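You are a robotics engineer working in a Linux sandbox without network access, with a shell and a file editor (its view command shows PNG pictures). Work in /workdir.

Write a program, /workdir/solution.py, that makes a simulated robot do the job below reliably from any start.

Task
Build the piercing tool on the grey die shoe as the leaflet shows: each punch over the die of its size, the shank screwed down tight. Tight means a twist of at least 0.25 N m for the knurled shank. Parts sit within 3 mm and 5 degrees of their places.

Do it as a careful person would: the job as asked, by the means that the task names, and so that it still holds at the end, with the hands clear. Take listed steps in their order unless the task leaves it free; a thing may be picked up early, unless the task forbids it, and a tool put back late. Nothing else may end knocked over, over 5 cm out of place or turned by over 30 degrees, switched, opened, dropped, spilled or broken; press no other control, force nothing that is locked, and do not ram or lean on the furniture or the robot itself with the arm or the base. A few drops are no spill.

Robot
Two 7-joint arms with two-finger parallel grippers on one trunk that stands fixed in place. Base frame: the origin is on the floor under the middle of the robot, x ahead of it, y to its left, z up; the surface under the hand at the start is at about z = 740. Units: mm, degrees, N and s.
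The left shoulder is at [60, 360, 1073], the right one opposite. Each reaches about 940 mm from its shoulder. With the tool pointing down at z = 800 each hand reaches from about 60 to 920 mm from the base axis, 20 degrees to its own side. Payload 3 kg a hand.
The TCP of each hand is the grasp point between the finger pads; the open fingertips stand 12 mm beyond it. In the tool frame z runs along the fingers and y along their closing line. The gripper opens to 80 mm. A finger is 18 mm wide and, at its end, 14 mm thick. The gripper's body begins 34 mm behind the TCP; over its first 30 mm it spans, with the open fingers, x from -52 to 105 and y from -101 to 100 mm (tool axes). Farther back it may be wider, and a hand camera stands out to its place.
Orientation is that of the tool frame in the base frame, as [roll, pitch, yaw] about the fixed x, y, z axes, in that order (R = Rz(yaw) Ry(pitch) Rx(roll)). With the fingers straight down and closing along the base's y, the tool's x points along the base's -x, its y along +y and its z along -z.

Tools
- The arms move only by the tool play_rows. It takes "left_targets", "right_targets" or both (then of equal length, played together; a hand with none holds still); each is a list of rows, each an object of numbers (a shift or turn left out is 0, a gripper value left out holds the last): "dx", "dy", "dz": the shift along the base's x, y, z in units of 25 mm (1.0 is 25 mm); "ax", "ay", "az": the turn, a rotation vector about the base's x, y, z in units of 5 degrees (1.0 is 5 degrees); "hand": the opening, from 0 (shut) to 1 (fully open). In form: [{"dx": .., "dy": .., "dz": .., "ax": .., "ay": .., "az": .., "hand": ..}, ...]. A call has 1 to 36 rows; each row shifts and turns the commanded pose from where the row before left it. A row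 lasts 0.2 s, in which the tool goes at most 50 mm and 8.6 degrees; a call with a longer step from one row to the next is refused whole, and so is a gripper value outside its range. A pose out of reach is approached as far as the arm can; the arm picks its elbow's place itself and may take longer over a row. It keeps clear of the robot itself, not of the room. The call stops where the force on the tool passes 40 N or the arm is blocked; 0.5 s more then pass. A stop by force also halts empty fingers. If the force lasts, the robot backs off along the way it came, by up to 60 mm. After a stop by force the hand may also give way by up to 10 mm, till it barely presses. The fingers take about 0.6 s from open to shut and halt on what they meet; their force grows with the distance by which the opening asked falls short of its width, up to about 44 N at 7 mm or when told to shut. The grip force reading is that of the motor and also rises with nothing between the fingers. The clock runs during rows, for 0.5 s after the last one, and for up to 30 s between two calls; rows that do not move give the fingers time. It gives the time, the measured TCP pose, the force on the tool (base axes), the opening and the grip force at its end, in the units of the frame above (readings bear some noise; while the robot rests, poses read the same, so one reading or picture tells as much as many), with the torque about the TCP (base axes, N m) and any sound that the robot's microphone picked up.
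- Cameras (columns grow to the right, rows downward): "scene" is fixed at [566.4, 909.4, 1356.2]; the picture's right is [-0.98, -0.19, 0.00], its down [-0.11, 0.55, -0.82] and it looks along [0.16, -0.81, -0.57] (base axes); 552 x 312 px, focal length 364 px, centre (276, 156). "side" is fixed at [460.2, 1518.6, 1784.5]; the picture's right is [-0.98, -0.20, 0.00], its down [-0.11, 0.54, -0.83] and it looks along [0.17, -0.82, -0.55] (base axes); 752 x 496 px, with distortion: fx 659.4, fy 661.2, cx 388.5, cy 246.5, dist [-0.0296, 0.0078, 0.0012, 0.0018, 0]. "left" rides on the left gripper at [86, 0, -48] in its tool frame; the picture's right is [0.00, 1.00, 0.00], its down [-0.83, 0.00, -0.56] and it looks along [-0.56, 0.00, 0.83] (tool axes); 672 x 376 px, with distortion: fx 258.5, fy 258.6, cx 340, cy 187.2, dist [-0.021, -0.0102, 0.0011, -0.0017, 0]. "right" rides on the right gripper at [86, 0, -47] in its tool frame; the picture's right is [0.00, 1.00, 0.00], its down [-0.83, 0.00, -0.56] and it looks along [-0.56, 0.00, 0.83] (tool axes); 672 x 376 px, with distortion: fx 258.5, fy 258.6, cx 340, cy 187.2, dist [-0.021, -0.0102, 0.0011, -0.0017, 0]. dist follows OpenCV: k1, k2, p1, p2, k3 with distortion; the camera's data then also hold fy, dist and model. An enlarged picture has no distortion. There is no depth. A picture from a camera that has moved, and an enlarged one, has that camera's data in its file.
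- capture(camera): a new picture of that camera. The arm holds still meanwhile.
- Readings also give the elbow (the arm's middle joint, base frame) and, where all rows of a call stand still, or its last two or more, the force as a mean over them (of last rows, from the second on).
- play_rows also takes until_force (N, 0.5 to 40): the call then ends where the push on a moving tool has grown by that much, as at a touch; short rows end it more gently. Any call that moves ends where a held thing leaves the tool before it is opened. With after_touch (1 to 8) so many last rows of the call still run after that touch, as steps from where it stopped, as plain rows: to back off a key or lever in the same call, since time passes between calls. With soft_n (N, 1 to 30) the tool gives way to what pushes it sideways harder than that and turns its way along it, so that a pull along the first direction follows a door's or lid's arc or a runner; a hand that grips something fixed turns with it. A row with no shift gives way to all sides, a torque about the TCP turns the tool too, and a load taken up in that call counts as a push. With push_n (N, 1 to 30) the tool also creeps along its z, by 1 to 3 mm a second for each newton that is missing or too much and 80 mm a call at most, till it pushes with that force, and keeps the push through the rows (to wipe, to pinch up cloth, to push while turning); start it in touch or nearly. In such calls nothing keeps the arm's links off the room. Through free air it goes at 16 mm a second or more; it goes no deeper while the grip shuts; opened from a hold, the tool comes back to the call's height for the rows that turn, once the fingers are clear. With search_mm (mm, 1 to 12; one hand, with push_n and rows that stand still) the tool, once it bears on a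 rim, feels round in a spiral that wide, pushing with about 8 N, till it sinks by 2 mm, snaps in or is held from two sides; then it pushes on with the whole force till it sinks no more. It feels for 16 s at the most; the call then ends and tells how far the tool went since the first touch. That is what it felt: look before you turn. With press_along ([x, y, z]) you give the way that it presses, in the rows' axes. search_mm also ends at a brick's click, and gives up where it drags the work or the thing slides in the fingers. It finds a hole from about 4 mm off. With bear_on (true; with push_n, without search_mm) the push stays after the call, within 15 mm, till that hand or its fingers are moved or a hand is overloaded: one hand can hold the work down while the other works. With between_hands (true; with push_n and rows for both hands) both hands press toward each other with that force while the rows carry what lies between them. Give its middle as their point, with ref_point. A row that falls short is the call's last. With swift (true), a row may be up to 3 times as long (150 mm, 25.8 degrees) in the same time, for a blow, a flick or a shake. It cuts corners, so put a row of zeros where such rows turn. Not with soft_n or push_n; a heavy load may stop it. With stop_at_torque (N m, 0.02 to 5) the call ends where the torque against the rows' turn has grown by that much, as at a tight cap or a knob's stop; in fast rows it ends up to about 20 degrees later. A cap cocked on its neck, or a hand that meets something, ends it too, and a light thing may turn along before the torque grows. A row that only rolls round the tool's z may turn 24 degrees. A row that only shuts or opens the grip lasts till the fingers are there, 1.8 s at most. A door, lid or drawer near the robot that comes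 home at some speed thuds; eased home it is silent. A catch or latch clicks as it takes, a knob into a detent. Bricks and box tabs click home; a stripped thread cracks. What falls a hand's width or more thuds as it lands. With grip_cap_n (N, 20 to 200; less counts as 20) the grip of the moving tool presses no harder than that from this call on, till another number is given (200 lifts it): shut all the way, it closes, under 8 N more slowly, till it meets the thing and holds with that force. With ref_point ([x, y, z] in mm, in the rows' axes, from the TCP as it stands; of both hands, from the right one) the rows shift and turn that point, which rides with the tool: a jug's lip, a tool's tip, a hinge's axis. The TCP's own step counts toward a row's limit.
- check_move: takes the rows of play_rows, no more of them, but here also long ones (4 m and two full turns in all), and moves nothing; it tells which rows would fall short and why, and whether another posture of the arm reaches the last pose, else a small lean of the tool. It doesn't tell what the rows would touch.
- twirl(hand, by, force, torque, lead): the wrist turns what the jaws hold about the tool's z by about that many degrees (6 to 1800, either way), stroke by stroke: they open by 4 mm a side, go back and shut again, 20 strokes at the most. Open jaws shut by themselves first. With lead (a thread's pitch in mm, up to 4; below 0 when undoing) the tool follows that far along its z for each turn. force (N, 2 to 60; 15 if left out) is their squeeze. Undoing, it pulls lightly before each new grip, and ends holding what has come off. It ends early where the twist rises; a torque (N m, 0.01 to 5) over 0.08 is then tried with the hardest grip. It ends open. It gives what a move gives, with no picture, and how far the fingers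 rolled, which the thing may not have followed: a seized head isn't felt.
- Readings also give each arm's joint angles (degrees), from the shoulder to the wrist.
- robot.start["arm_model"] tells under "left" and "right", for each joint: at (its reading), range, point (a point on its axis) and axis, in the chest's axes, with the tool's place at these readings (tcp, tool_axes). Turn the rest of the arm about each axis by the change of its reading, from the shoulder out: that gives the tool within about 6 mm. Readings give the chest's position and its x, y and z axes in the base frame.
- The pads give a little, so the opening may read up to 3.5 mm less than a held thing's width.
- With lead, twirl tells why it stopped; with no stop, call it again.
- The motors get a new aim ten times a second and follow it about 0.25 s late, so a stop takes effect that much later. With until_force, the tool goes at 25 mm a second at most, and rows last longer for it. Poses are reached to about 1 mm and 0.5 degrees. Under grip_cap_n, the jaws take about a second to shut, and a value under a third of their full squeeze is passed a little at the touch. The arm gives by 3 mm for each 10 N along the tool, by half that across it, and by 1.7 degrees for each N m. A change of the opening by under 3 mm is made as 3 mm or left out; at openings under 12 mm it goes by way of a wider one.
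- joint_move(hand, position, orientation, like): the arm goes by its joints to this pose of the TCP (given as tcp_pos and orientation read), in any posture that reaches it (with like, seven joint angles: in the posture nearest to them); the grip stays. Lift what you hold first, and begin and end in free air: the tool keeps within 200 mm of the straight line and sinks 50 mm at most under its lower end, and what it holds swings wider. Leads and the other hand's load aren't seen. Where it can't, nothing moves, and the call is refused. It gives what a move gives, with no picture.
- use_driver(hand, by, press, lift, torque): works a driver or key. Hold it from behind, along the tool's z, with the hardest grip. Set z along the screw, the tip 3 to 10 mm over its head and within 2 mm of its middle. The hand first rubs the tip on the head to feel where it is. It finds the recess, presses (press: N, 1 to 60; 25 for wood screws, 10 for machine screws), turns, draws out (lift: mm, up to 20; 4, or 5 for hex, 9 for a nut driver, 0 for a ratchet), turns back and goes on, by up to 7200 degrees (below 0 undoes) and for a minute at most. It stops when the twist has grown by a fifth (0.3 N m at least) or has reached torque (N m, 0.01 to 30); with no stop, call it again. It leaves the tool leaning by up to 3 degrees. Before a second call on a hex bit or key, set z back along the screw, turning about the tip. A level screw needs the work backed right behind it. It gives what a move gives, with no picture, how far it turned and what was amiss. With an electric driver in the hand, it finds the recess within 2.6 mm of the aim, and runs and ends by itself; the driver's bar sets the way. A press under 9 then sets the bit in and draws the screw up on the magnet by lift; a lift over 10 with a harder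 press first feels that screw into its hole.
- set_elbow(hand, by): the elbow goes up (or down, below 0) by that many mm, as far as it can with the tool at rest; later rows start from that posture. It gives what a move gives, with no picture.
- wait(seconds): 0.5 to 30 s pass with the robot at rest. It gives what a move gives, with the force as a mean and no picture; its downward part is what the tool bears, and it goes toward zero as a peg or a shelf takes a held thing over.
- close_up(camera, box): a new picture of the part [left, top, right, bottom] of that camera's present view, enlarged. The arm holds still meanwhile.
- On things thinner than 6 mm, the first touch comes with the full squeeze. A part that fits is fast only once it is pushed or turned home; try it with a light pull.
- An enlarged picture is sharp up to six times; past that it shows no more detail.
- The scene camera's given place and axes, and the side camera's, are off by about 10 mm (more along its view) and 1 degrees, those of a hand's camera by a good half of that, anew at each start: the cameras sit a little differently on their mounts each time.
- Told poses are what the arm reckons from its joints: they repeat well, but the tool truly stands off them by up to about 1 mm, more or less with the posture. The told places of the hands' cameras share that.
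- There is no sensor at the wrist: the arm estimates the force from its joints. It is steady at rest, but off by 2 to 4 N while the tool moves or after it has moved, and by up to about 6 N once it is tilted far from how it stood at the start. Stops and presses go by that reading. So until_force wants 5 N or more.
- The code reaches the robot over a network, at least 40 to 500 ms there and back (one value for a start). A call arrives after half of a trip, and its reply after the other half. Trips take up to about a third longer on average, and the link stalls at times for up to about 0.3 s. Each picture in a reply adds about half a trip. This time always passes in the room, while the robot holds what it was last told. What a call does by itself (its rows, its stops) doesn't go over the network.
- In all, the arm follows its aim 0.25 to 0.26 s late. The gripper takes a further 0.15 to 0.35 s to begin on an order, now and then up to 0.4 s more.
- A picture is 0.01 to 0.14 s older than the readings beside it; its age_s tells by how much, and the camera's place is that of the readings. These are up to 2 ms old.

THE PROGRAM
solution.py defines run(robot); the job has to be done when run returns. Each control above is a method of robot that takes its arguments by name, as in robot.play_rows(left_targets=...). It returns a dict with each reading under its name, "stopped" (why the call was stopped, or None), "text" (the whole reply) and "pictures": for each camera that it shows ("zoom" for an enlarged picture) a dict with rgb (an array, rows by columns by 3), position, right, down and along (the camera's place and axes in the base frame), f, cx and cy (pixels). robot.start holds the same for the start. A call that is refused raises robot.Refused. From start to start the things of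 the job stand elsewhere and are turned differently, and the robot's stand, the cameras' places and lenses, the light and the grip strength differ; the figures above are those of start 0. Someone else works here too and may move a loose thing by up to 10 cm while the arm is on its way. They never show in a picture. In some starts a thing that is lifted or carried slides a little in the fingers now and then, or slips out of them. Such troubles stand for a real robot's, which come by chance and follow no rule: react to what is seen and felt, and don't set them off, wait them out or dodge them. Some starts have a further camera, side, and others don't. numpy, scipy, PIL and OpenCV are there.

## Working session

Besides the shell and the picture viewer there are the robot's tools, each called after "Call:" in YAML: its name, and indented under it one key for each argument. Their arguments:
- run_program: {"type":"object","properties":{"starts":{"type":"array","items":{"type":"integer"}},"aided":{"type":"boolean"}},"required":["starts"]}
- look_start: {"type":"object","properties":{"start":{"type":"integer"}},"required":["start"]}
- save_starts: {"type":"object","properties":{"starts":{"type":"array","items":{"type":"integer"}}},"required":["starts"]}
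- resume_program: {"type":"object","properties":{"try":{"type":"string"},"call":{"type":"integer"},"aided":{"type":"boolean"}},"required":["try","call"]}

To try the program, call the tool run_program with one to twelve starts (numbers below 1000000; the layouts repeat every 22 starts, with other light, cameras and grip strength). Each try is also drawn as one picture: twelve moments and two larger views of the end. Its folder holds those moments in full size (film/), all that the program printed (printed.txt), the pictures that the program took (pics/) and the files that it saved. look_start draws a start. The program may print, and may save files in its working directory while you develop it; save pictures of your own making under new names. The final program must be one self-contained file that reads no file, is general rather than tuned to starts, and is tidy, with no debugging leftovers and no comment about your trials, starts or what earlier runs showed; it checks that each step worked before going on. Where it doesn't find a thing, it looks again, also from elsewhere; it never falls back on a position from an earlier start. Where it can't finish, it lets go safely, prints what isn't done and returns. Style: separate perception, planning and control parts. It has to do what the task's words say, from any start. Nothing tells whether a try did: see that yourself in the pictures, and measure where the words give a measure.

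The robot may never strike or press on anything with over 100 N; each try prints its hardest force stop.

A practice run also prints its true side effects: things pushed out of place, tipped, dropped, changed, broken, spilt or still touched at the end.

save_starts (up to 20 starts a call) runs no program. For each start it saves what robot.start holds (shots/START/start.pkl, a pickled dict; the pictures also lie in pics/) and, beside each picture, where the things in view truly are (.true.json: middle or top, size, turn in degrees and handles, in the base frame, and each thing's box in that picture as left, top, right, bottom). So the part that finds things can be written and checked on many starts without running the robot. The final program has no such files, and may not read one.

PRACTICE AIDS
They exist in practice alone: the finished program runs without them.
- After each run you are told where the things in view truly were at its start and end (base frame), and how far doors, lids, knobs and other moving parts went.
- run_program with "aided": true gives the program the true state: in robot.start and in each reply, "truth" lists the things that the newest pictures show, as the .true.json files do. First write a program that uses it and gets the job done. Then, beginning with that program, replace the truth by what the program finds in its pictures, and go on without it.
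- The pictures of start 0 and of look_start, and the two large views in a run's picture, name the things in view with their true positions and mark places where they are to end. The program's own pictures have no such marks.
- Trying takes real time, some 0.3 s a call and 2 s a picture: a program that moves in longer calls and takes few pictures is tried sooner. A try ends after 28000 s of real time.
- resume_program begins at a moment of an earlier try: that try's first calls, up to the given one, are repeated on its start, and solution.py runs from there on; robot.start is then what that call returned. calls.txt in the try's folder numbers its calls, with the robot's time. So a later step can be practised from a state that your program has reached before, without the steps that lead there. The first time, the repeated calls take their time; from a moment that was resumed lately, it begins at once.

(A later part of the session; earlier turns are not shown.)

Call:
run_program:
  starts: [232,233,234,235,236,237,238,239,240,241,242,243]

```text
start 232: the program ran to its end; ended at 896 s after 425 calls; force stops 0; side effects: none; picture: runs/072_start232/film.png
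truly, at the start (base frame, mm): stripper plate middle [648.0, 278.0, 747.0], turned -79.0 degrees; top plate middle [754.0, 203.0, 748.0], turned -77.0 degrees; guide pillar middle [820.0, -160.0, 790.0], turned -90.0 degrees; small die button middle [635.0, -11.0, 748.0], turned -123.0 degrees; blue die spring middle [843.0, 183.0, 756.0], turned -64.0 degrees; small punch middle [820.0, -260.0, 777.0], turned -90.0 degrees; guide pillar middle [820.0, -210.0, 790.0], turned -90.0 degrees; large die button middle [644.0, -57.0, 748.0], turned -110.0 degrees; blue die spring middle [921.0, 219.0, 756.0], turned -70.0 degrees; large punch middle [820.0, -310.0, 777.0], turned -90.0 degrees; knurled shank middle [700.0, -280.0, 772.0], turned -90.0 degrees
truly, at the end (base frame, mm): stripper plate middle [790.0, 29.0, 773.0], turned -91.0 degrees; top plate middle [790.0, 30.0, 820.0], turned -92.0 degrees; guide pillar middle [789.0, -21.0, 792.0], turned -76.0 degrees; small die button middle [790.0, 45.0, 758.0], turned -121.0 degrees; blue die spring middle [789.0, -21.0, 796.0], turned -111.0 degrees; small punch middle [791.0, 45.0, 804.0], turned -58.0 degrees; guide pillar middle [791.0, 80.0, 792.0], turned -71.0 degrees; large die button middle [790.0, 15.0, 758.0], turned -104.0 degrees; blue die spring middle [791.0, 80.0, 796.0], turned -81.0 degrees; large punch middle [789.0, 15.0, 804.0], turned -59.0 degrees; knurled shank middle [790.0, 30.0, 847.0], turned -77.0 degrees
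The shank is tightened with 0.57 N m.
The piercing tool is built and its shank is tight.

start 233: the program ran to its end; ended at 818 s after 432 calls; force stops 0; side effects: none; picture: runs/072_start233/film.png
truly, at the start (base frame, mm): stripper plate middle [624.0, 299.0, 747.0], turned -110.0 degrees; top plate middle [785.0, 361.0, 748.0], turned -96.0 degrees; guide pillar middle [820.0, -60.0, 790.0], turned -90.0 degrees; small die button middle [648.0, -4.0, 748.0], turned -118.0 degrees; blue die spring middle [852.0, 230.0, 756.0], turned -72.0 degrees; small punch middle [820.0, -160.0, 777.0], turned -90.0 degrees; guide pillar middle [820.0, -110.0, 790.0], turned -90.0 degrees; large die button middle [738.0, 27.0, 748.0], turned -72.0 degrees; blue die spring middle [853.0, 412.0, 756.0], turned -59.0 degrees; large punch middle [820.0, -210.0, 777.0], turned -90.0 degrees; knurled shank middle [700.0, -180.0, 772.0], turned -90.0 degrees
truly, at the end (base frame, mm): stripper plate middle [790.0, 130.0, 773.0], turned -91.0 degrees; top plate middle [790.0, 130.0, 820.0], turned -92.0 degrees; guide pillar middle [791.0, 180.0, 792.0], turned -76.0 degrees; small die button middle [790.0, 145.0, 758.0], turned -104.0 degrees; blue die spring middle [791.0, 180.0, 796.0], turned -83.0 degrees; small punch middle [791.0, 145.0, 804.0], turned -64.0 degrees; guide pillar middle [789.0, 80.0, 792.0], turned -76.0 degrees; large die button middle [790.0, 115.0, 758.0], turned -105.0 degrees; blue die spring middle [789.0, 80.0, 796.0], turned -83.0 degrees; large punch middle [789.0, 115.0, 804.0], turned -78.0 degrees; knurled shank middle [790.0, 130.0, 847.0], turned -30.0 degrees
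The shank is tightened with 0.50 N m.
The piercing tool is built and its shank is tight.

start 234: the program ran to its end; ended at 1051 s after 781 calls; force stops 0; side effects: none; picture: runs/072_start234/film.png
truly, at the start (base frame, mm): stripper plate middle [646.0, 267.0, 747.0], turned -62.0 degrees; top plate middle [753.0, 298.0, 748.0], turned -101.0 degrees; guide pillar middle [820.0, -60.0, 790.0], turned -90.0 degrees; small die button middle [613.0, 5.0, 748.0], turned -91.0 degrees; blue die spring middle [856.0, 345.0, 756.0], turned -80.0 degrees; small punch middle [820.0, -160.0, 777.0], turned -90.0 degrees; guide pillar middle [820.0, -110.0, 790.0], turned -90.0 degrees; large die button middle [745.0, -30.0, 748.0], turned -76.0 degrees; blue die spring middle [769.0, 432.0, 756.0], turned -115.0 degrees; large punch middle [820.0, -210.0, 777.0], turned -90.0 degrees; knurled shank middle [700.0, -180.0, 772.0], turned -90.0 degrees
truly, at the end (base frame, mm): stripper plate middle [646.0, 267.0, 747.0], turned -62.0 degrees; top plate middle [753.0, 298.0, 748.0], turned -101.0 degrees; guide pillar middle [801.0, 88.0, 774.0], turned 177.0 degrees; small die button middle [790.0, 145.0, 758.0], turned -77.0 degrees; blue die spring middle [856.0, 345.0, 756.0], turned -80.0 degrees; small punch middle [820.0, -160.0, 777.0], turned -90.0 degrees; guide pillar middle [790.0, 180.0, 792.0], turned -68.0 degrees; large die button middle [790.0, 115.0, 758.0], turned -66.0 degrees; blue die spring middle [769.0, 432.0, 756.0], turned -115.0 degrees; large punch middle [820.0, -210.0, 777.0], turned -90.0 degrees; knurled shank middle [700.0, -180.0, 772.0], turned -90.0 degrees
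Trying again to fit the guide pillar: the left arm was stopped: stopped in row 8 (left hand): the held thing left the tool; the commanded pose is now the measured one.
Trying again to fit the guide pillar: the guide pillar is nowhere to be seen.
Trying again to fit the guide pillar: the guide pillar is nowhere to be seen.
Trying again to fit the guide pillar: the guide pillar is nowhere to be seen.
Trying again to fit the guide pillar: the guide pillar is nowhere to be seen.
Trying again to fit the guide pillar: the guide pillar is nowhere to be seen.
Trying again to fit the guide pillar: the guide pillar is nowhere to be seen.
Trying again to fit the guide pillar: the guide pillar is nowhere to be seen.
Trying again to fit the guide pillar: the guide pillar is nowhere to be seen.
Trying again to fit the guide pillar: the guide pillar is nowhere to be seen.
Stopped: the guide pillar is nowhere to be seen. Not done: fit the guide pillar, fit the stripper plate, fit the die spring, fit the die spring, fit the top plate, fit the large punch, fit the small punch, fit the shank, tighten the shank.

start 235: the program ran to its end; ended at 805 s after 428 calls; force stops 0; side effects: none; picture: runs/072_start235/film.png
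truly, at the start (base frame, mm): stripper plate middle [634.0, 329.0, 747.0], turned -121.0 degrees; top plate middle [779.0, 377.0, 748.0], turned -68.0 degrees; guide pillar middle [820.0, -60.0, 790.0], turned -90.0 degrees; small die button middle [695.0, 64.0, 748.0], turned -107.0 degrees; blue die spring middle [789.0, 266.0, 756.0], turned -119.0 degrees; small punch middle [820.0, -160.0, 777.0], turned -90.0 degrees; guide pillar middle [820.0, -110.0, 790.0], turned -90.0 degrees; large die button middle [611.0, 32.0, 748.0], turned -65.0 degrees; blue die spring middle [862.0, 372.0, 756.0], turned -103.0 degrees; large punch middle [820.0, -210.0, 777.0], turned -90.0 degrees; knurled shank middle [700.0, -180.0, 772.0], turned -90.0 degrees
truly, at the end (base frame, mm): stripper plate middle [790.0, 130.0, 773.0], turned -91.0 degrees; top plate middle [790.0, 130.0, 820.0], turned -92.0 degrees; guide pillar middle [791.0, 180.0, 792.0], turned -72.0 degrees; small die button middle [790.0, 145.0, 758.0], turned -101.0 degrees; blue die spring middle [789.0, 79.0, 796.0], turned -72.0 degrees; small punch middle [791.0, 145.0, 804.0], turned -57.0 degrees; guide pillar middle [789.0, 80.0, 792.0], turned -78.0 degrees; large die button middle [790.0, 115.0, 758.0], turned -57.0 degrees; blue die spring middle [791.0, 180.0, 796.0], turned -114.0 degrees; large punch middle [789.0, 115.0, 804.0], turned -78.0 degrees; knurled shank middle [790.0, 130.0, 847.0], turned -21.0 degrees; leaflet middle [1001.0, 259.0, 873.0], turned -89.0 degrees
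The shank is tightened with 0.54 N m.
The piercing tool is built and its shank is tight.

start 236: the program ran to its end; ended at 802 s after 434 calls; force stops 0; side effects: none; picture: runs/072_start236/film.png
truly, at the start (base frame, mm): stripper plate middle [629.0, 318.0, 747.0], turned -65.0 degrees; top plate middle [754.0, 402.0, 748.0], turned -103.0 degrees; guide pillar middle [820.0, -60.0, 790.0], turned -90.0 degrees; small die button middle [780.0, -45.0, 748.0], turned -112.0 degrees; blue die spring middle [821.0, 280.0, 756.0], turned -104.0 degrees; small punch middle [820.0, -160.0, 777.0], turned -90.0 degrees; guide pillar middle [820.0, -110.0, 790.0], turned -90.0 degrees; large die button middle [723.0, -17.0, 748.0], turned -120.0 degrees; blue die spring middle [833.0, 439.0, 756.0], turned -99.0 degrees; large punch middle [820.0, -210.0, 777.0], turned -90.0 degrees; knurled shank middle [700.0, -180.0, 772.0], turned -90.0 degrees
truly, at the end (base frame, mm): stripper plate middle [790.0, 130.0, 773.0], turned -91.0 degrees; top plate middle [790.0, 130.0, 820.0], turned -91.0 degrees; guide pillar middle [791.0, 180.0, 792.0], turned -72.0 degrees; small die button middle [790.0, 145.0, 758.0], turned -132.0 degrees; blue die spring middle [791.0, 180.0, 796.0], turned -139.0 degrees; small punch middle [791.0, 145.0, 804.0], turned -63.0 degrees; guide pillar middle [789.0, 80.0, 792.0], turned -79.0 degrees; large die button middle [790.0, 115.0, 758.0], turned -110.0 degrees; blue die spring middle [789.0, 80.0, 796.0], turned -129.0 degrees; large punch middle [790.0, 115.0, 804.0], turned -83.0 degrees; knurled shank middle [790.0, 130.0, 847.0], turned -25.0 degrees
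The shank is tightened with 0.60 N m.
The piercing tool is built and its shank is tight.

start 237: the program ran to its end; ended at 786 s after 436 calls; force stops 0; side effects: none; picture: runs/072_start237/film.png
truly, at the start (base frame, mm): stripper plate middle [644.0, 282.0, 747.0], turned -86.0 degrees; top plate middle [725.0, 292.0, 748.0], turned -91.0 degrees; guide pillar middle [820.0, -60.0, 790.0], turned -90.0 degrees; small die button middle [703.0, 36.0, 748.0], turned -62.0 degrees; blue die spring middle [789.0, 327.0, 756.0], turned -72.0 degrees; small punch middle [820.0, -160.0, 777.0], turned -90.0 degrees; guide pillar middle [820.0, -110.0, 790.0], turned -90.0 degrees; large die button middle [749.0, 25.0, 748.0], turned -56.0 degrees; blue die spring middle [815.0, 449.0, 756.0], turned -117.0 degrees; large punch middle [820.0, -210.0, 777.0], turned -90.0 degrees; knurled shank middle [700.0, -180.0, 772.0], turned -90.0 degrees
truly, at the end (base frame, mm): stripper plate middle [790.0, 130.0, 773.0], turned -91.0 degrees; top plate middle [790.0, 130.0, 820.0], turned -92.0 degrees; guide pillar middle [791.0, 180.0, 792.0], turned -75.0 degrees; small die button middle [790.0, 145.0, 758.0], turned -52.0 degrees; blue die spring middle [791.0, 180.0, 796.0], turned -90.0 degrees; small punch middle [791.0, 145.0, 804.0], turned -74.0 degrees; guide pillar middle [789.0, 80.0, 792.0], turned -76.0 degrees; large die button middle [790.0, 115.0, 758.0], turned 32.0 degrees; blue die spring middle [789.0, 79.0, 796.0], turned -146.0 degrees; large punch middle [789.0, 115.0, 804.0], turned -82.0 degrees; knurled shank middle [790.0, 130.0, 847.0], turned -28.0 degrees
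The shank is tightened with 0.46 N m.
The piercing tool is built and its shank is tight.

start 238: the program ran to its end; ended at 957 s after 438 calls; force stops 0; side effects: none; picture: runs/072_start238/film.png
truly, at the start (base frame, mm): stripper plate middle [617.0, 267.0, 747.0], turned -80.0 degrees; top plate middle [729.0, 308.0, 748.0], turned -57.0 degrees; guide pillar middle [820.0, -60.0, 790.0], turned -90.0 degrees; small die button middle [604.0, 87.0, 748.0], turned -128.0 degrees; blue die spring middle [842.0, 348.0, 756.0], turned -120.0 degrees; small punch middle [820.0, -160.0, 777.0], turned -90.0 degrees; guide pillar middle [820.0, -110.0, 790.0], turned -90.0 degrees; large die button middle [578.0, -63.0, 748.0], turned -86.0 degrees; blue die spring middle [863.0, 418.0, 756.0], turned -110.0 degrees; large punch middle [820.0, -210.0, 777.0], turned -90.0 degrees; knurled shank middle [700.0, -180.0, 772.0], turned -90.0 degrees
truly, at the end (base frame, mm): stripper plate middle [790.0, 130.0, 773.0], turned -91.0 degrees; top plate middle [790.0, 130.0, 820.0], turned -92.0 degrees; guide pillar middle [791.0, 180.0, 792.0], turned -72.0 degrees; small die button middle [790.0, 145.0, 758.0], turned -122.0 degrees; blue die spring middle [789.0, 79.0, 796.0], turned -160.0 degrees; small punch middle [791.0, 145.0, 804.0], turned -67.0 degrees; guide pillar middle [789.0, 80.0, 792.0], turned -75.0 degrees; large die button middle [790.0, 115.0, 758.0], turned -66.0 degrees; blue die spring middle [791.0, 180.0, 796.0], turned -125.0 degrees; large punch middle [789.0, 115.0, 804.0], turned -73.0 degrees; knurled shank middle [790.0, 130.0, 847.0], turned -21.0 degrees
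The shank is tightened with 0.50 N m.
The piercing tool is built and its shank is tight.

start 239: the program ran to its end; ended at 935 s after 454 calls; force stops 0; side effects: none; picture: runs/072_start239/film.png
truly, at the start (base frame, mm): stripper plate middle [652.0, 419.0, 747.0], turned -77.0 degrees; top plate middle [734.0, 298.0, 748.0], turned -89.0 degrees; guide pillar middle [820.0, -60.0, 790.0], turned -90.0 degrees; small die button middle [710.0, -36.0, 748.0], turned -85.0 degrees; blue die spring middle [827.0, 227.0, 756.0], turned -117.0 degrees; small punch middle [820.0, -160.0, 777.0], turned -90.0 degrees; guide pillar middle [820.0, -110.0, 790.0], turned -90.0 degrees; large die button middle [640.0, -82.0, 748.0], turned -84.0 degrees; blue die spring middle [814.0, 301.0, 756.0], turned -76.0 degrees; large punch middle [820.0, -210.0, 777.0], turned -90.0 degrees; knurled shank middle [700.0, -180.0, 772.0], turned -90.0 degrees; leaflet middle [1034.0, 15.0, 873.0], turned -76.0 degrees
truly, at the end (base frame, mm): stripper plate middle [790.0, 130.0, 773.0], turned -91.0 degrees; top plate middle [790.0, 130.0, 820.0], turned -92.0 degrees; guide pillar middle [791.0, 180.0, 792.0], turned -64.0 degrees; small die button middle [790.0, 145.0, 758.0], turned -75.0 degrees; blue die spring middle [791.0, 180.0, 796.0], turned -158.0 degrees; small punch middle [791.0, 145.0, 804.0], turned -62.0 degrees; guide pillar middle [789.0, 80.0, 792.0], turned -75.0 degrees; large die button middle [790.0, 115.0, 758.0], turned -67.0 degrees; blue die spring middle [789.0, 79.0, 796.0], turned -63.0 degrees; large punch middle [789.0, 114.0, 804.0], turned -82.0 degrees; knurled shank middle [790.0, 130.0, 847.0],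 turned -31.0 degrees
Trying again to fit the stripper plate: the left arm was stopped: stopped in row 5 (left hand): the held thing left the tool; the commanded pose is now the measured one.
The shank is tightened with 0.58 N m.
The piercing tool is built and its shank is tight.

start 240: the program ran to its end; ended at 828 s after 473 calls; force stops 0; side effects: none; picture: runs/072_start240/film.png
truly, at the start (base frame, mm): stripper plate middle [630.0, 333.0, 747.0], turned -59.0 degrees; top plate middle [756.0, 418.0, 748.0], turned -78.0 degrees; guide pillar middle [820.0, -60.0, 790.0], turned -90.0 degrees; small die button middle [697.0, -93.0, 748.0], turned -114.0 degrees; blue die spring middle [805.0, 279.0, 756.0], turned -78.0 degrees; small punch middle [820.0, -160.0, 777.0], turned -90.0 degrees; guide pillar middle [820.0, -110.0, 790.0], turned -90.0 degrees; large die button middle [757.0, -61.0, 748.0], turned -83.0 degrees; blue die spring middle [727.0, 301.0, 756.0], turned -115.0 degrees; large punch middle [820.0, -210.0, 777.0], turned -90.0 degrees; knurled shank middle [700.0, -180.0, 772.0], turned -90.0 degrees
truly, at the end (base frame, mm): stripper plate middle [790.0, 129.0, 773.0], turned -91.0 degrees; top plate middle [790.0, 129.0, 820.0], turned -92.0 degrees; guide pillar middle [791.0, 179.0, 792.0], turned -63.0 degrees; small die button middle [790.0, 145.0, 758.0], turned -96.0 degrees; blue die spring middle [791.0, 179.0, 796.0], turned -131.0 degrees; small punch middle [791.0, 145.0, 804.0], turned -81.0 degrees; guide pillar middle [789.0, 79.0, 792.0], turned -76.0 degrees; large die button middle [790.0, 115.0, 758.0], turned -59.0 degrees; blue die spring middle [789.0, 79.0, 796.0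], turned -150.0 degrees; large punch middle [790.0, 115.0, 804.0], turned -90.0 degrees; knurled shank middle [790.0, 129.0, 847.0], turned -44.0 degrees
Aiming again: the guide pillar is stuck on its way in.
Trying again to fit the top plate: the left arm was stopped: stopped in row 10 (left hand): the held thing left the tool; the commanded pose is now the measured one.
The shank is tightened with 0.65 N m.
The piercing tool is built and its shank is tight.

start 241: the program ran to its end; ended at 792 s after 448 calls; force stops 0; side effects: none; picture: runs/072_start241/film.png
truly, at the start (base frame, mm): stripper plate middle [638.0, 306.0, 747.0], turned -65.0 degrees; top plate middle [778.0, 406.0, 748.0], turned -69.0 degrees; guide pillar middle [820.0, -60.0, 790.0], turned -90.0 degrees; small die button middle [774.0, -79.0, 748.0], turned -124.0 degrees; blue die spring middle [747.0, 271.0, 756.0], turned -99.0 degrees; small punch middle [820.0, -160.0, 777.0], turned -90.0 degrees; guide pillar middle [820.0, -110.0, 790.0], turned -90.0 degrees; large die button middle [605.0, -98.0, 748.0], turned -86.0 degrees; blue die spring middle [861.0, 338.0, 756.0], turned -113.0 degrees; large punch middle [820.0, -210.0, 777.0], turned -90.0 degrees; knurled shank middle [700.0, -180.0, 772.0], turned -90.0 degrees
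truly, at the end (base frame, mm): stripper plate middle [790.0, 130.0, 773.0], turned -91.0 degrees; top plate middle [790.0, 130.0, 820.0], turned -92.0 degrees; guide pillar middle [791.0, 180.0, 792.0], turned -71.0 degrees; small die button middle [790.0, 145.0, 758.0], turned -153.0 degrees; blue die spring middle [789.0, 80.0, 796.0], turned -113.0 degrees; small punch middle [791.0, 145.0, 804.0], turned -62.0 degrees; guide pillar middle [789.0, 80.0, 792.0], turned -78.0 degrees; large die button middle [790.0, 115.0, 758.0], turned -66.0 degrees; blue die spring middle [791.0, 180.0, 796.0], turned -122.0 degrees; large punch middle [789.0, 115.0, 804.0], turned -73.0 degrees; knurled shank middle [790.0, 130.0, 847.0], turned -34.0 degrees
The shank is tightened with 0.60 N m.
The piercing tool is built and its shank is tight.

start 242: the program ran to its end; ended at 788 s after 420 calls; force stops 0; side effects: none; picture: runs/072_start242/film.png
truly, at the start (base frame, mm): stripper plate middle [631.0, 409.0, 747.0], turned -70.0 degrees; top plate middle [730.0, 269.0, 748.0], turned -89.0 degrees; guide pillar middle [820.0, -60.0, 790.0], turned -90.0 degrees; small die button middle [712.0, 110.0, 748.0], turned -68.0 degrees; blue die spring middle [838.0, 308.0, 756.0], turned -67.0 degrees; small punch middle [820.0, -160.0, 777.0], turned -90.0 degrees; guide pillar middle [820.0, -110.0, 790.0], turned -90.0 degrees; large die button middle [723.0, -19.0, 748.0], turned -93.0 degrees; blue die spring middle [853.0, 361.0, 756.0], turned -76.0 degrees; large punch middle [820.0, -210.0, 777.0], turned -90.0 degrees; knurled shank middle [700.0, -180.0, 772.0], turned -90.0 degrees
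truly, at the end (base frame, mm): stripper plate middle [790.0, 130.0, 773.0], turned -91.0 degrees; top plate middle [790.0, 130.0, 820.0], turned -91.0 degrees; guide pillar middle [790.0, 180.0, 792.0], turned -82.0 degrees; small die button middle [790.0, 145.0, 758.0], turned -67.0 degrees; blue die spring middle [789.0, 80.0, 796.0], turned -119.0 degrees; small punch middle [790.0, 145.0, 804.0], turned -80.0 degrees; guide pillar middle [789.0, 80.0, 792.0], turned -86.0 degrees; large die button middle [790.0, 115.0, 758.0], turned -82.0 degrees; blue die spring middle [791.0, 180.0, 796.0], turned -85.0 degrees; large punch middle [790.0, 115.0, 804.0], turned -81.0 degrees; knurled shank middle [790.0, 129.0, 847.0], turned -22.0 degrees
The shank is tightened with 0.43 N m.
The piercing tool is built and its shank is tight.

start 243: the program ran to its end; ended at 909 s after 501 calls; force stops 0; side effects: none; picture: runs/072_start243/film.png
truly, at the start (base frame, mm): stripper plate middle [617.0, 305.0, 747.0], turned -89.0 degrees; top plate middle [690.0, 331.0, 748.0], turned -88.0 degrees; guide pillar middle [820.0, -60.0, 790.0], turned -90.0 degrees; small die button middle [627.0, -33.0, 748.0], turned -118.0 degrees; blue die spring middle [742.0, 226.0, 756.0], turned -111.0 degrees; small punch middle [820.0, -160.0, 777.0], turned -90.0 degrees; guide pillar middle [820.0, -110.0, 790.0], turned -90.0 degrees; large die button middle [676.0, 32.0, 748.0], turned -117.0 degrees; blue die spring middle [856.0, 270.0, 756.0], turned -112.0 degrees; large punch middle [820.0, -210.0, 777.0], turned -90.0 degrees; knurled shank middle [700.0, -180.0, 772.0], turned -90.0 degrees
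truly, at the end (base frame, mm): stripper plate middle [790.0, 130.0, 773.0], turned -91.0 degrees; top plate middle [790.0, 130.0, 820.0], turned -92.0 degrees; guide pillar middle [791.0, 180.0, 792.0], turned -72.0 degrees; small die button middle [790.0, 145.0, 758.0], turned -167.0 degrees; blue die spring middle [789.0, 80.0, 796.0], turned -113.0 degrees; small punch middle [791.0, 145.0, 804.0], turned -66.0 degrees; guide pillar middle [789.0, 80.0, 792.0], turned -76.0 degrees; large die button middle [790.0, 115.0, 758.0], turned -109.0 degrees; blue die spring middle [791.0, 180.0, 796.0], turned -127.0 degrees; large punch middle [789.0, 115.0, 804.0], turned -75.0 degrees; knurled shank middle [790.0, 130.0, 847.0], turned -21.0 degrees
Trying again to fit the small die button: the left arm was stopped: stopped in row 5 (left hand): the held thing left the tool; the commanded pose is now the measured one.
Trying again to fit the die spring: the left arm was stopped: stopped in row 5 (left hand): the held thing left the tool; the commanded pose is now the measured one.
The shank is tightened with 0.56 N m.
The piercing tool is built and its shank is tight.
```

View /workdir/runs/072_start234/film.png

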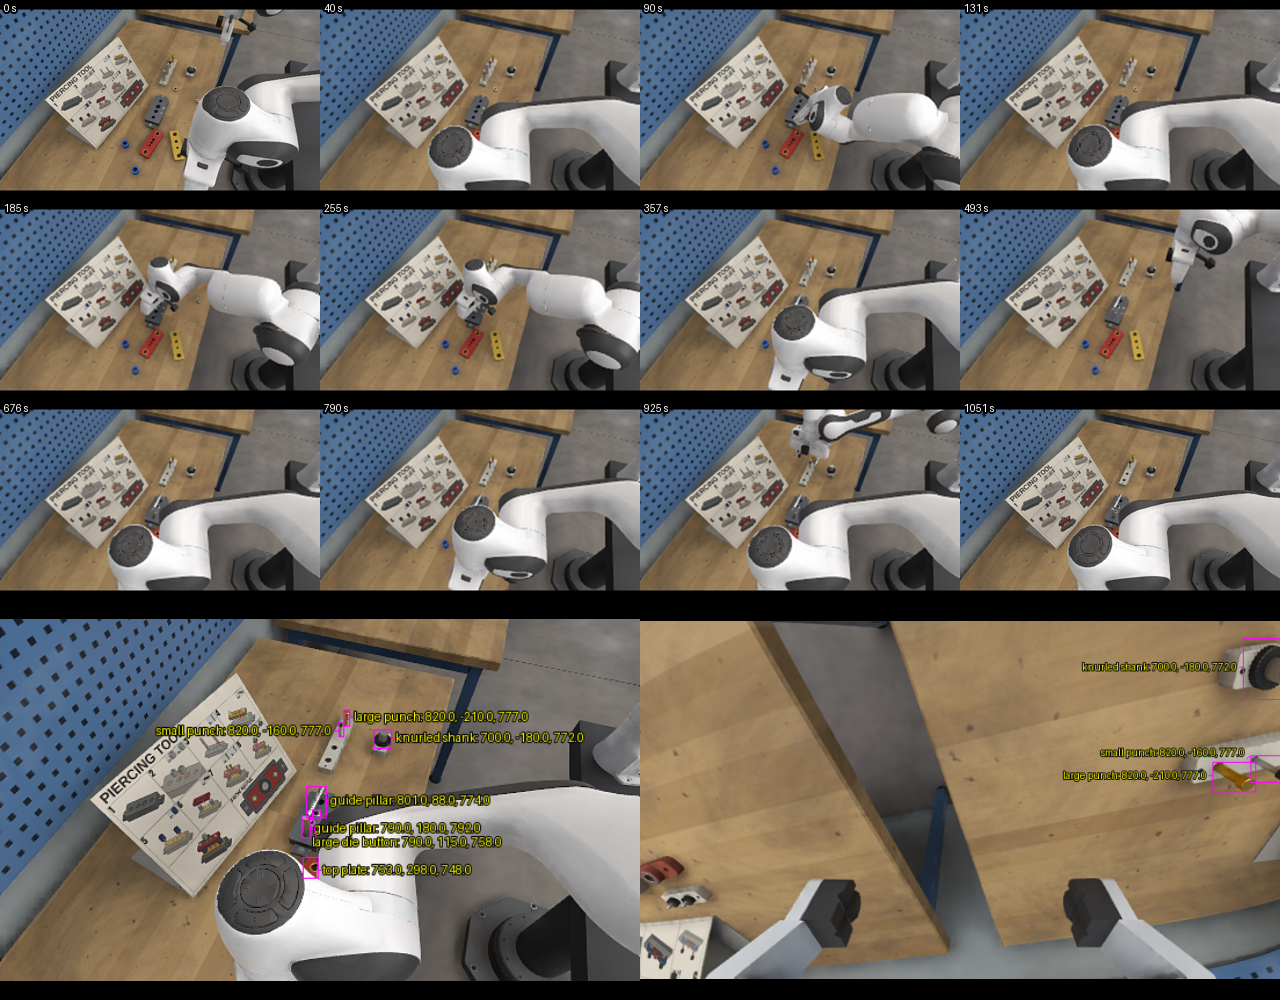

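```bash
cd /workdir; ls runs/072_start234/pics | grep png | wc -l; grep -n "left the tool" runs/072_start234/calls.txt | cut -c1-300; sed -n 1,5p runs/072_start234/calls.txt | cut -c1-200; wc -l src/*.py
```

```text
504
1 3.0 s play_rows
2 5.0 s play_rows
3 5.1 s capture
4 5.3 s capture
5 6.2 s close_up
  287 src/a_geometry.py
  220 src/b_parts.py
  246 src/c_vision.py
  413 src/d_finding.py
  373 src/e_planning.py
  178 src/f_control.py
  451 src/g_task.py
 2168 total
```

```bash
cd /workdir && cat src/d_finding.py
```

```text
# ----------------------------------------------------------------------------------------------
# Perception: finding the things on the bench
# ----------------------------------------------------------------------------------------------

WORK_AREA = ((480, 1020), (-520, 640))
CELL = 1.5
SIGHT = 300
LONGEST_SLIDE = 20


def tones(rgb):
    logs = np.log(np.asarray(rgb, np.float32) + 6)
    return np.stack([logs[..., 0] - logs[..., 1], logs[..., 2] - logs[..., 1], logs[..., 1]], -1)


def wood_tone(view):
    """The tone of the table, which stands in for a white balance."""
    found = tones(cv2.blur(view.rgb, (5, 5))).reshape(-1, 3)
    woody = (found[:, 0] > 0.03) & (found[:, 0] < 0.45) & (found[:, 1] < -0.18) & (found[:, 1] > -0.6)
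    return np.median(found[woody] if woody.sum() > 1000 else found, axis=0)


def likeness(view, tint, points):
    return tint.likeness(tones(view.colours(points)) - view.wood)


def table_cells(height, cell=CELL):
    """A level grid of points over the work area, by x and y."""
    xs, ys = (np.arange(low, high, cell) for low, high in WORK_AREA)
    return np.stack(np.broadcast_arrays(xs[:, None], ys[None], height), -1)


def spot(view, kind, foot_height, count=4):
    """Rough poses at which the view shows a face of the kind's colour and outline, best first."""
    shape, cells = kind.shape, table_cells(foot_height + kind.shape.height)
    alike = likeness(view, kind.tint, cells) * view.inside(view.project(cells))
    half = math.ceil((shape.radius + 6) / CELL)
    x, y = np.mgrid[-half:half + 1, -half:half + 1] * CELL
    yaws = [0] if shape.round else np.arange(0, 180, 5)
    scores = []
    for yaw in yaws:
        c, s = math.cos(math.radians(yaw)), math.sin(math.radians(yaw))
        face = shape.on_face(c * x + s * y, c * y - s * x)
        around = shape.on_face(c * x + s * y, c * y - s * x, inset=-6) & ~face
        kernel = face / face.sum() - 0.7 * around / around.sum()
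        scores.append(cv2.filter2D(alike.astype(np.float32), -1, kernel.astype(np.float32)))
    best, best_yaw, found = np.max(scores, 0), np.argmax(scores, 0), []
    while len(found) < count and best.max() > 0.15:
        cell = np.unravel_index(best.argmax(), best.shape)
        found.append(upright(cells[cell] - UP * shape.height, yaws[best_yaw[cell]]))
        best[np.linalg.norm(cells - cells[cell], axis=-1) < shape.radius + 6] = 0
    return found


def face_likeness(view, kind, pose, others=()):
    """How much of the face that is in sight has the kind's colour."""
    shape = kind.shape
    x, y = np.mgrid[-1:1:41j, -1:1:41j] * shape.radius
    on = shape.on_face(x, y, inset=0.8)
    points = apply(pose, np.stack([x[on], y[on], np.full(on.sum(), shape.height)], 1))
    points = points[view.sees(points, others)]
    if len(points) < 0.2 * on.sum():
        return 0.0
    return float(likeness(view, kind.tint, points).mean())


def fit_resting(view, kind, rough, reach, others=(), lift=0.6):
    """Fits the kind within the reach of a rough pose and lift of its height, leaning as that does."""
    shape, middle = kind.shape, middle_of(kind.shape, rough)
    doubt = doubt_of([reach, reach, lift], [0.15 + lift / 6] * 2 + [3])
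    spins = np.linspace(-1, 1, 2 * math.ceil(reach / 4) + 1) * min(reach / 2, 6)
    poses = [nudged(rough, np.r_[unit(view.eye - middle) * depth, UP * spin], middle)
             for spin in ([0] if shape.round and stands(rough) else spins)
             for depth in ([0] if lift < 3 else [-1.5 * lift, 0, 1.5 * lift])]
    match = locate(view, shape, poses, level_grid(reach, 1.0), doubt, others, keep=3 if stands(rough) else 12)
    return refine([view], shape, match.pose, doubt, others)


def fit_either_way(view, kind, rough, reach, others=(), lift=0.6):
    """Like fit_resting, but a plate is tried both ways round."""
    match = fit_resting(view, kind, rough, reach, others, lift)
    if kind.shape.round:
        return match
    doubt = doubt_of([1, 1, lift], [0.15 + lift / 6] * 2 + [1])
    return best_of([match, refine([view], kind.shape, spun(match.pose, 180), doubt, others)])


def recognise(view, kind, rough, reach, others=(), lift=0.6):
    """Like fit_either_way, but the score also counts the colour of the face."""
    match = fit_either_way(view, kind, rough, reach, others, lift)
    match.score *= min(1.0, face_likeness(view, kind, match.pose, others) / 0.5)
    return match


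def find_guide(view, thing, others):
    """Fits a plate that cannot be far from where it is thought to be."""
    doubt = doubt_of([2, 2, 1.5], [0.3, 0.3, 0.6])
    return locate(view, thing.kind.shape, [thing.pose], level_grid(2, 0.5), doubt, others)


def fit_held(view, kind, held):
    """Fits a part between the jaws, where it may have slid up or down or swung about their line."""
    shape, across, pose = kind.shape, view.tool[:3, 1], view.tool @ held
    axes = np.stack([np.cross(across, UP), across, UP], 1)
    lever = apply(pose, [0, 0, shape.height / 2]) - view.tool[:3, 3]
    doubt = doubt_of([0.3, 0.5, 2.5], [0.4, 1, 0.3], axes, lever)
    unmoved = refine([view], shape, pose, doubt)
    slid = best_of([refine([view], shape, raised(pose, -drop), doubt) for drop in range(-6, LONGEST_SLIDE + 1, 2)])
    match = slid if slid.score > unmoved.score + 0.03 else unmoved
    if match.score > 1.3 * kind.sure:
        return match
    poses = [view.tool @ frame(rotation=turn([0, swing, 0])) @ held for swing in range(-20, 21, 4)]
    shifts = grid((axes[:, 0], 6, 1.0), (UP, 12, 1.0))
    turned = locate(view, shape, poses, shifts, doubt_of([1, 0.5, 3], [2, 4, 0.5], axes, lever), keep=4)
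    return turned if turned.score > match.score + 0.05 else match


def grounded(view, pose, like, point):
    """The pose, leaning like another and slid along the sight line till their points are level."""
    seen, height = apply(pose, point), apply(like, point)[2]
    seen = view.eye + (seen - view.eye) * (height - view.eye[2]) / (seen[2] - view.eye[2])
    spin = turn_vector(pose[:3, :3] @ like[:3, :3].T)[2]
    return frame(seen, turn(UP * spin) @ like[:3, :3]) @ frame(-np.asarray(point, float))


@dataclass
class Sighting:
    side: str
    told: np.ndarray        # the camera's pose as the arm tells it
    seen: np.ndarray        # the shoe's pose in the camera's frame
    weight: np.ndarray      # whitens an error of that pose


def sighting_of(side, view, match):
    spread = match.spread + doubt_of([0.35] * 3, [0.12] * 3)
    return Sighting(side, view.told, inverse(view.pose) @ match.pose, np.linalg.cholesky(np.linalg.inv(spread)).T)


def calibrate(sightings):
    """The shoe's pose and the true mounts of the hand cameras that best explain the sightings."""
    middle = [0, 0, SHOE.shape.height / 2]

    def unpack(x):
        mounts = {side: frame(x[i:i + 3], turn(x[i + 3:i + 6])) for side, i in (("left", 4), ("right", 10))}
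        return upright(x[:3], x[3]), mounts

    def errors(x):
        shoe, mounts = unpack(x)
        found = [[(x[2] - TABLE_HEIGHT) / 0.4], x[4:] / np.tile([4, 4, 7, 0.6, 0.6, 0.6], 2)]
        for sighting in sightings:
            seen = sighting.told @ mounts[sighting.side] @ sighting.seen
            spin = turn_vector(seen[:3, :3] @ shoe[:3, :3].T)
            found.append(sighting.weight @ np.r_[apply(seen, middle) - apply(shoe, middle), spin])
        return np.concatenate(found)

    first = sightings[0].told @ sightings[0].seen
    start = np.r_[first[:2, 3], TABLE_HEIGHT, yaw_of(first), np.zeros(12)]
    return unpack(least_squares(errors, start, loss="soft_l1", f_scale=2.0).x)


class Eye:
    """The camera on one hand."""

    def __init__(self, robot, arm):
        self.robot, self.arm, self.side = robot, arm, arm.side
        self.lens = View(robot.start["pictures"][self.side])
        self.on_tool = inverse(arm.pose) @ self.lens.told
        self.mount = np.eye(4)
        self.wood = wood_tone(self.lens)
        self.tool = arm.pose    # at the last picture, which tells it more exactly than the arm does

    def view_of(self, picture):
        view = View(picture, self.mount, self.wood)
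        view.tool = self.tool = view.told @ inverse(self.on_tool)
        view.screens = [Body(finger_solids(self.arm.width, padding=1.5), view.tool)]
        return view

    def wide(self):
        return self.view_of(self.robot.capture(camera=self.side)["pictures"][self.side])

    def close(self, shape, pose, margin):
        """A picture of the shape at this pose and of the margin round it, at up to 4 px a mm."""
        camera = self.arm.pose @ self.on_tool @ self.mount
        pixels = self.lens.project(apply(pose, shape.hull), camera)
        scale = self.lens.focal[0] / max(apply(inverse(camera), pose[:3, 3])[2], 30)
        extent = np.ptp(pixels, axis=0) + 2 * margin * scale
        size = self.lens.size * min(1.0, max(*(extent / self.lens.size), scale / 4, 1 / 6))
        corner = np.clip((pixels.min(0) + pixels.max(0) - size) / 2, 0, self.lens.size - size)
        box = [float(np.floor(edge)) for edge in (*corner, *(corner + size))]
        return self.view_of(self.robot.close_up(camera=self.side, box=box)["pictures"]["zoom"])

    def viewpoint(self, point, rotation, distance):
        """The tool's pose at which the camera looks at the point from that distance."""
        return frame(point - rotation @ apply(self.on_tool, [0, 0, distance]), rotation)


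def look_for(eye, bench, thing, view, strictness):
    """The pose of a thing that the view shows standing on the table, or None."""
    kind, others = thing.kind, bench.screens(but=thing)
    height = bench.level + kind.stand
    for rough in spot(view, kind, height):
        top = apply(rough, [0, 0, kind.shape.height - 2])
        taken = any(other.body.distance(top) < 3 for other in bench.known(but=thing))
        if taken or abs(top[1] - view.eye[1]) > SIGHT:
            continue
        close = eye.close(kind.shape, rough, 25)
        match = recognise(close, kind, rough, 14, others)
        if match.score > strictness * kind.sure:
            return grounded(close, match.pose, rough, [0, 0, kind.shape.height])
    return None


def look_again(eye, thing, reach, others):
    """The exact pose of a thing that rests within the reach of where it was seen, or None."""
    kind = thing.kind
    view = eye.close(kind.shape, thing.pose, reach + 6)
    match = fit_either_way(view, kind, thing.pose, reach, others)
    point = [0, 0, 0 if stands(thing.pose) else kind.shape.height / 2]
    pose = grounded(view, match.pose, thing.pose, point)
    return pose if match.score > kind.sure and gap_between(pose, thing.pose)[1] < 7 else None


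def offset_of_mouth(eye, berth, hold, bench):
    """How far the hole of a berth is seen beside the place where it was thought to be."""
    guide = berth.guide
    view = eye.close(guide.kind.shape, guide.pose, 6)
    match = find_guide(view, guide, bench.screens(but=guide) + [Body(hold.kind.shape.solids, view.tool @ hold.pose)])
    if match.score < guide.kind.sure:
        return np.zeros(3)
    hole = apply(inverse(guide.pose), berth.mouth)
    return apply(grounded(view, match.pose, guide.pose, hole), hole) - berth.mouth


def look_in_rack(eye, bench, view):
    """Notes which of the pillars and punches stands in each slot of the rack."""
    for along in RACK_SLOTS:
        slot = bench.rack.pose @ frame([along, 0, PILLAR.stand])
        wanted = {thing.kind: thing for thing in bench.unseen() if thing.kind.stand == PILLAR.stand}
        taken = any(np.linalg.norm(thing.pose[:3, 3] - slot[:3, 3]) < 10 for thing in bench.known())
        if taken or not wanted or not view.sees(apply(slot, PILLAR.shape.hull)).all():
            continue
        close = eye.close(PILLAR.shape, slot, 10)
        matches = {kind: fit_resting(close, kind, slot, 3, bench.screens()) for kind in wanted}
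        kind = max(matches, key=lambda kind: matches[kind].score)
        if matches[kind].score > 1.2 * kind.sure:
            wanted[kind].pose = grounded(close, matches[kind].pose, slot, [0, 0, kind.shape.height])


def look_round(eye, bench, strictness):
    """Notes every thing not yet seen that can be made out from where the camera stands."""
    view = eye.wide()
    for thing in sorted(bench.unseen(), key=lambda thing: -thing.kind.shape.radius):
        if thing.kind.stand != PILLAR.stand:
            thing.pose = look_for(eye, bench, thing, view, strictness)
        if thing.kind is SHANK and thing.pose is not None:
            bench.holder = thing.pose[:3, 3] - UP * SHANK.stand
    if bench.rack.pose is not None:
        look_in_rack(eye, bench, view)


# ----------------------------------------------------------------------------------------------
# Perception: finding a part that has been moved or has fallen
# ----------------------------------------------------------------------------------------------

RESTING, LOOSE = doubt_of([4, 4, 1], [2, 2, 8]), doubt_of([5, 5, 6], [15, 15, 15])


@dataclass
class Lead:
    """A close picture that may show a lost part, and the likeliest matches in it."""
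    view: View
    matches: list

    @property
    def score(self):
        return self.matches[0].score if self.matches else 0.0


def find_in_hole(views, kind, pose, others):
    """Fits a part that is in the hole of this pose, but maybe not all the way down; None if it is not."""
    shifts = grid(((1, 0, 0), 3, 1.5), ((0, 1, 0), 3, 1.5), (UP, 36, 1.5)) + 33 * UP
    doubt = doubt_of([1.5, 1.5, 3], [1.5, 1.5, 1.5])
    match = best_of([refine(views, kind.shape, rough.pose, doubt, others)
                     for rough in sweep(views, kind.shape, [pose], shifts, others, keep=5)])
    scores = [refine([view], kind.shape, match.pose, doubt, others).score for view in views]
    return match.pose if min(scores) > 0.8 * kind.sure and np.mean(scores) > 1.2 * kind.sure else None


def note_leaflet(view, bench, cell=2.0):
    """Finds the leaflet by its foot: the longest line at which the wood ends and paper begins."""
    cells = table_cells(bench.level, cell)
    seen = view.sees(cells.reshape(-1, 3), bench.obstacles()).reshape(cells.shape[:2])
    wood, paper = (np.uint8(seen & (likeness(view, tint, cells) > 0.6)) for tint in (WOOD, PAPER))
    paper[cv2.dilate(wood, np.ones((12, 1)), anchor=(0, 0)) > 0] = 0
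    lines = cv2.HoughLinesP(wood[:-4] & paper[4:], 1, math.radians(0.25), 40,
                            minLineLength=100 / cell, maxLineGap=110 / cell)
    if lines is not None:
        columns, rows = max(lines.reshape(-1, 2, 2), key=lambda ends: np.ptp(ends[:, 0])).T
        bench.leaflet = leaflet_between(*cells[rows + 2, columns][columns.argsort()])


def oddities(view, bench, cell=3.0):
    """Places on the table at which the view shows something small that is not yet accounted for."""
    cells = table_cells(bench.level, cell)
    points = cells.reshape(-1, 3)
    odd = (likeness(view, WOOD, points) < 0.6) | ~view.sees(points)
    hidden = ~view.sees(points, filter(None, bench.obstacles() + [bench.leaflet]))
    odd, hidden = (mask.reshape(cells.shape[:2]).astype(np.uint8) for mask in (odd, hidden))
    large = cv2.morphologyEx(odd, cv2.MORPH_OPEN, np.ones((27, 27)))
    small = np.uint8(odd > cv2.dilate(large | hidden, np.ones((5, 5))))
    count, labels = cv2.connectedComponents(cv2.dilate(small, np.ones((3, 3))))
    places = [cells[labels == label].mean(0) for label in range(1, count)
              if small[labels == label].sum() * cell ** 2 > 70]
    return [place + [8, 8, 0] * (view.eye - place) / (view.eye - place)[2] for place in places]


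def ways_to_lie(kind, place):
    """Poses in which a round part may have come to rest on a place, lean by lean."""
    bearings = np.arange(0, 360, 2.5 + 250 / kind.shape.height)
    return [[laid(kind.shape, place, bearing, lean) for bearing in (bearings if lean % 180 else [0])
             if not kind.reversible or bearing < 180] for lean in (0, *kind.rests)]


def ways_to_stick(berth):
    """Poses in which a part may be stuck askew in the mouth of a berth."""
    return [[nudged(raised(berth.pose, lift), np.r_[0, 0, 0, turn(UP * bearing) @ [lean, 0, 0]], berth.mouth)
             for lean in (5, 11, 17, 23) for bearing in range(0, 360, 300 // lean)] for lift in (4, 12)]


def hiding_places(view, bench, thing):
    """Where a lost part may be: for each place, groups of poses and how far they may be off."""
    kind = thing.kind

    def away(place):
        return min(np.linalg.norm(place[:2] - point[:2]) for point in (thing.trace, thing.former[:3, 3]))

    if kind.shape.round:
        found = [(ways_to_lie(kind, place), 30) for place in sorted(oddities(view, bench), key=away)[:5]]
    else:
        found = [([[spun(rough, spin) for spin in (-5, 0, 5)]], 20) for rough in spot(view, kind, bench.level, 2)]
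    home = bench.home(kind, thing.former)
    if home.depth:
        found += [(ways_to_stick(home), 4), (ways_to_lie(kind, home.mouth), 30)]
    return found + [([[thing.former]], 20)]


def judged(views, shape, poses, bench):
    """Matches for those of the poses at which the shape could rest, best first."""
    matches = [Match(pose, np.mean([evidence(view, shape, pose) ** 0.5 for view in views]) ** 2)
               for pose in poses if bench.bears(shape, pose)]
    return sorted(matches, key=lambda match: -match.score)


def decoys(kind, bench):
    """The known bodies whose edges could be taken for those of the kind."""
    return [body for body in bench.obstacles() if not (kind is SHANK and SHANK_HOLDER in body.solids)]


def lead_in(view, kind, groups, reach, bench):
    """Fits the kind within the reach of each group of poses."""
    shape, views = kind.shape, [view.overlook(decoys(kind, bench))]
    poses = [refine(views, shape, rough.pose, RESTING, reach=2.5).pose
             for poses in groups for rough in sweep(views, shape, poses, level_grid(reach, 2), keep=5)]
    return Lead(view, judged(views, shape, poses, bench)[:4])


def leads_to(eye, bench, thing):
    """What may be the lost part, as far as can be told from where the camera stands; best first."""
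    kind, view = thing.kind, eye.wide()
    note_leaflet(view, bench)
    leads = [lead_in(eye.close(kind.shape, groups[0][0], reach + 20), kind, groups, reach, bench)
             for groups, reach in hiding_places(view, bench, thing)
             if view.sees(middle_of(kind.shape, groups[0][0])[None])[0]]
    return sorted(leads, key=lambda lead: -lead.score)


def follow_lead(view, kind, lead, bench):
    """The best match of the kind both in the lead's picture and in a view from another side.

    A part that is propped up lies nearer along the first sight line than it seemed to.
    """
    shape, views, poses = kind.shape, [lead.view, view.overlook(decoys(kind, bench))], []
    for match in lead.matches:
        middle = middle_of(shape, match.pose)
        ray = unit(lead.view.eye - middle)
        hinge = unit(np.cross(ray, match.pose[:3, 2]))
        propped = [nudged(match.pose, np.r_[ray * depth, hinge * swing], middle)
                   for depth in range(-8, 33, 4) for swing in range(-35, 36, 7)]
        slides = grid((match.pose[:3, 2], shape.height / 8, 2), (hinge, 2, 2))
        for group, shifts in (([match.pose], level_grid(10, 1)), (propped, slides)):
            for rough in sweep(views, shape, group, shifts, keep=2):
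                pose = refine(views, shape, rough.pose, LOOSE, reach=2.5).pose
                ways = [pose] if shape.round else [pose, spun(pose, 180)]
                poses += [refine(views, shape, way, LOOSE).pose for way in ways]
    return best_of(judged(views, shape, poses, bench) + [Match(lead.matches[0].pose, 0.0)])


def come_to_rest(kind, pose, level):
    """The pose, put right where it is close to one in which the kind rests on the table or in its stand."""
    shape = kind.shape
    if kind.reversible and lean_of(pose) > 100:
        pose = end_for_end(shape, pose)
    middle, lean, height = middle_of(shape, pose), lean_of(pose), span_of(shape, pose)[0] - level
    if shape.round:
        pose = frame(pose[:3, 3], laid(shape, middle, bearing_of(pose), lean)[:3, :3])
    rest = min((0, *kind.rests), key=lambda rest: abs(rest - lean))
    floor = min((0, kind.stand * (rest == 0)), key=lambda floor: abs(floor - height))
    if abs(rest - lean) > 3 + 150 / max(shape.height, shape.radius) or abs(floor - height) > 6:
        return pose
    pose = nudged(pose, np.r_[0, 0, 0, unit(np.cross(UP, pose[:3, 2])) * (rest - lean)], middle)
    return raised(pose, level + floor - span_of(shape, pose)[0])
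```

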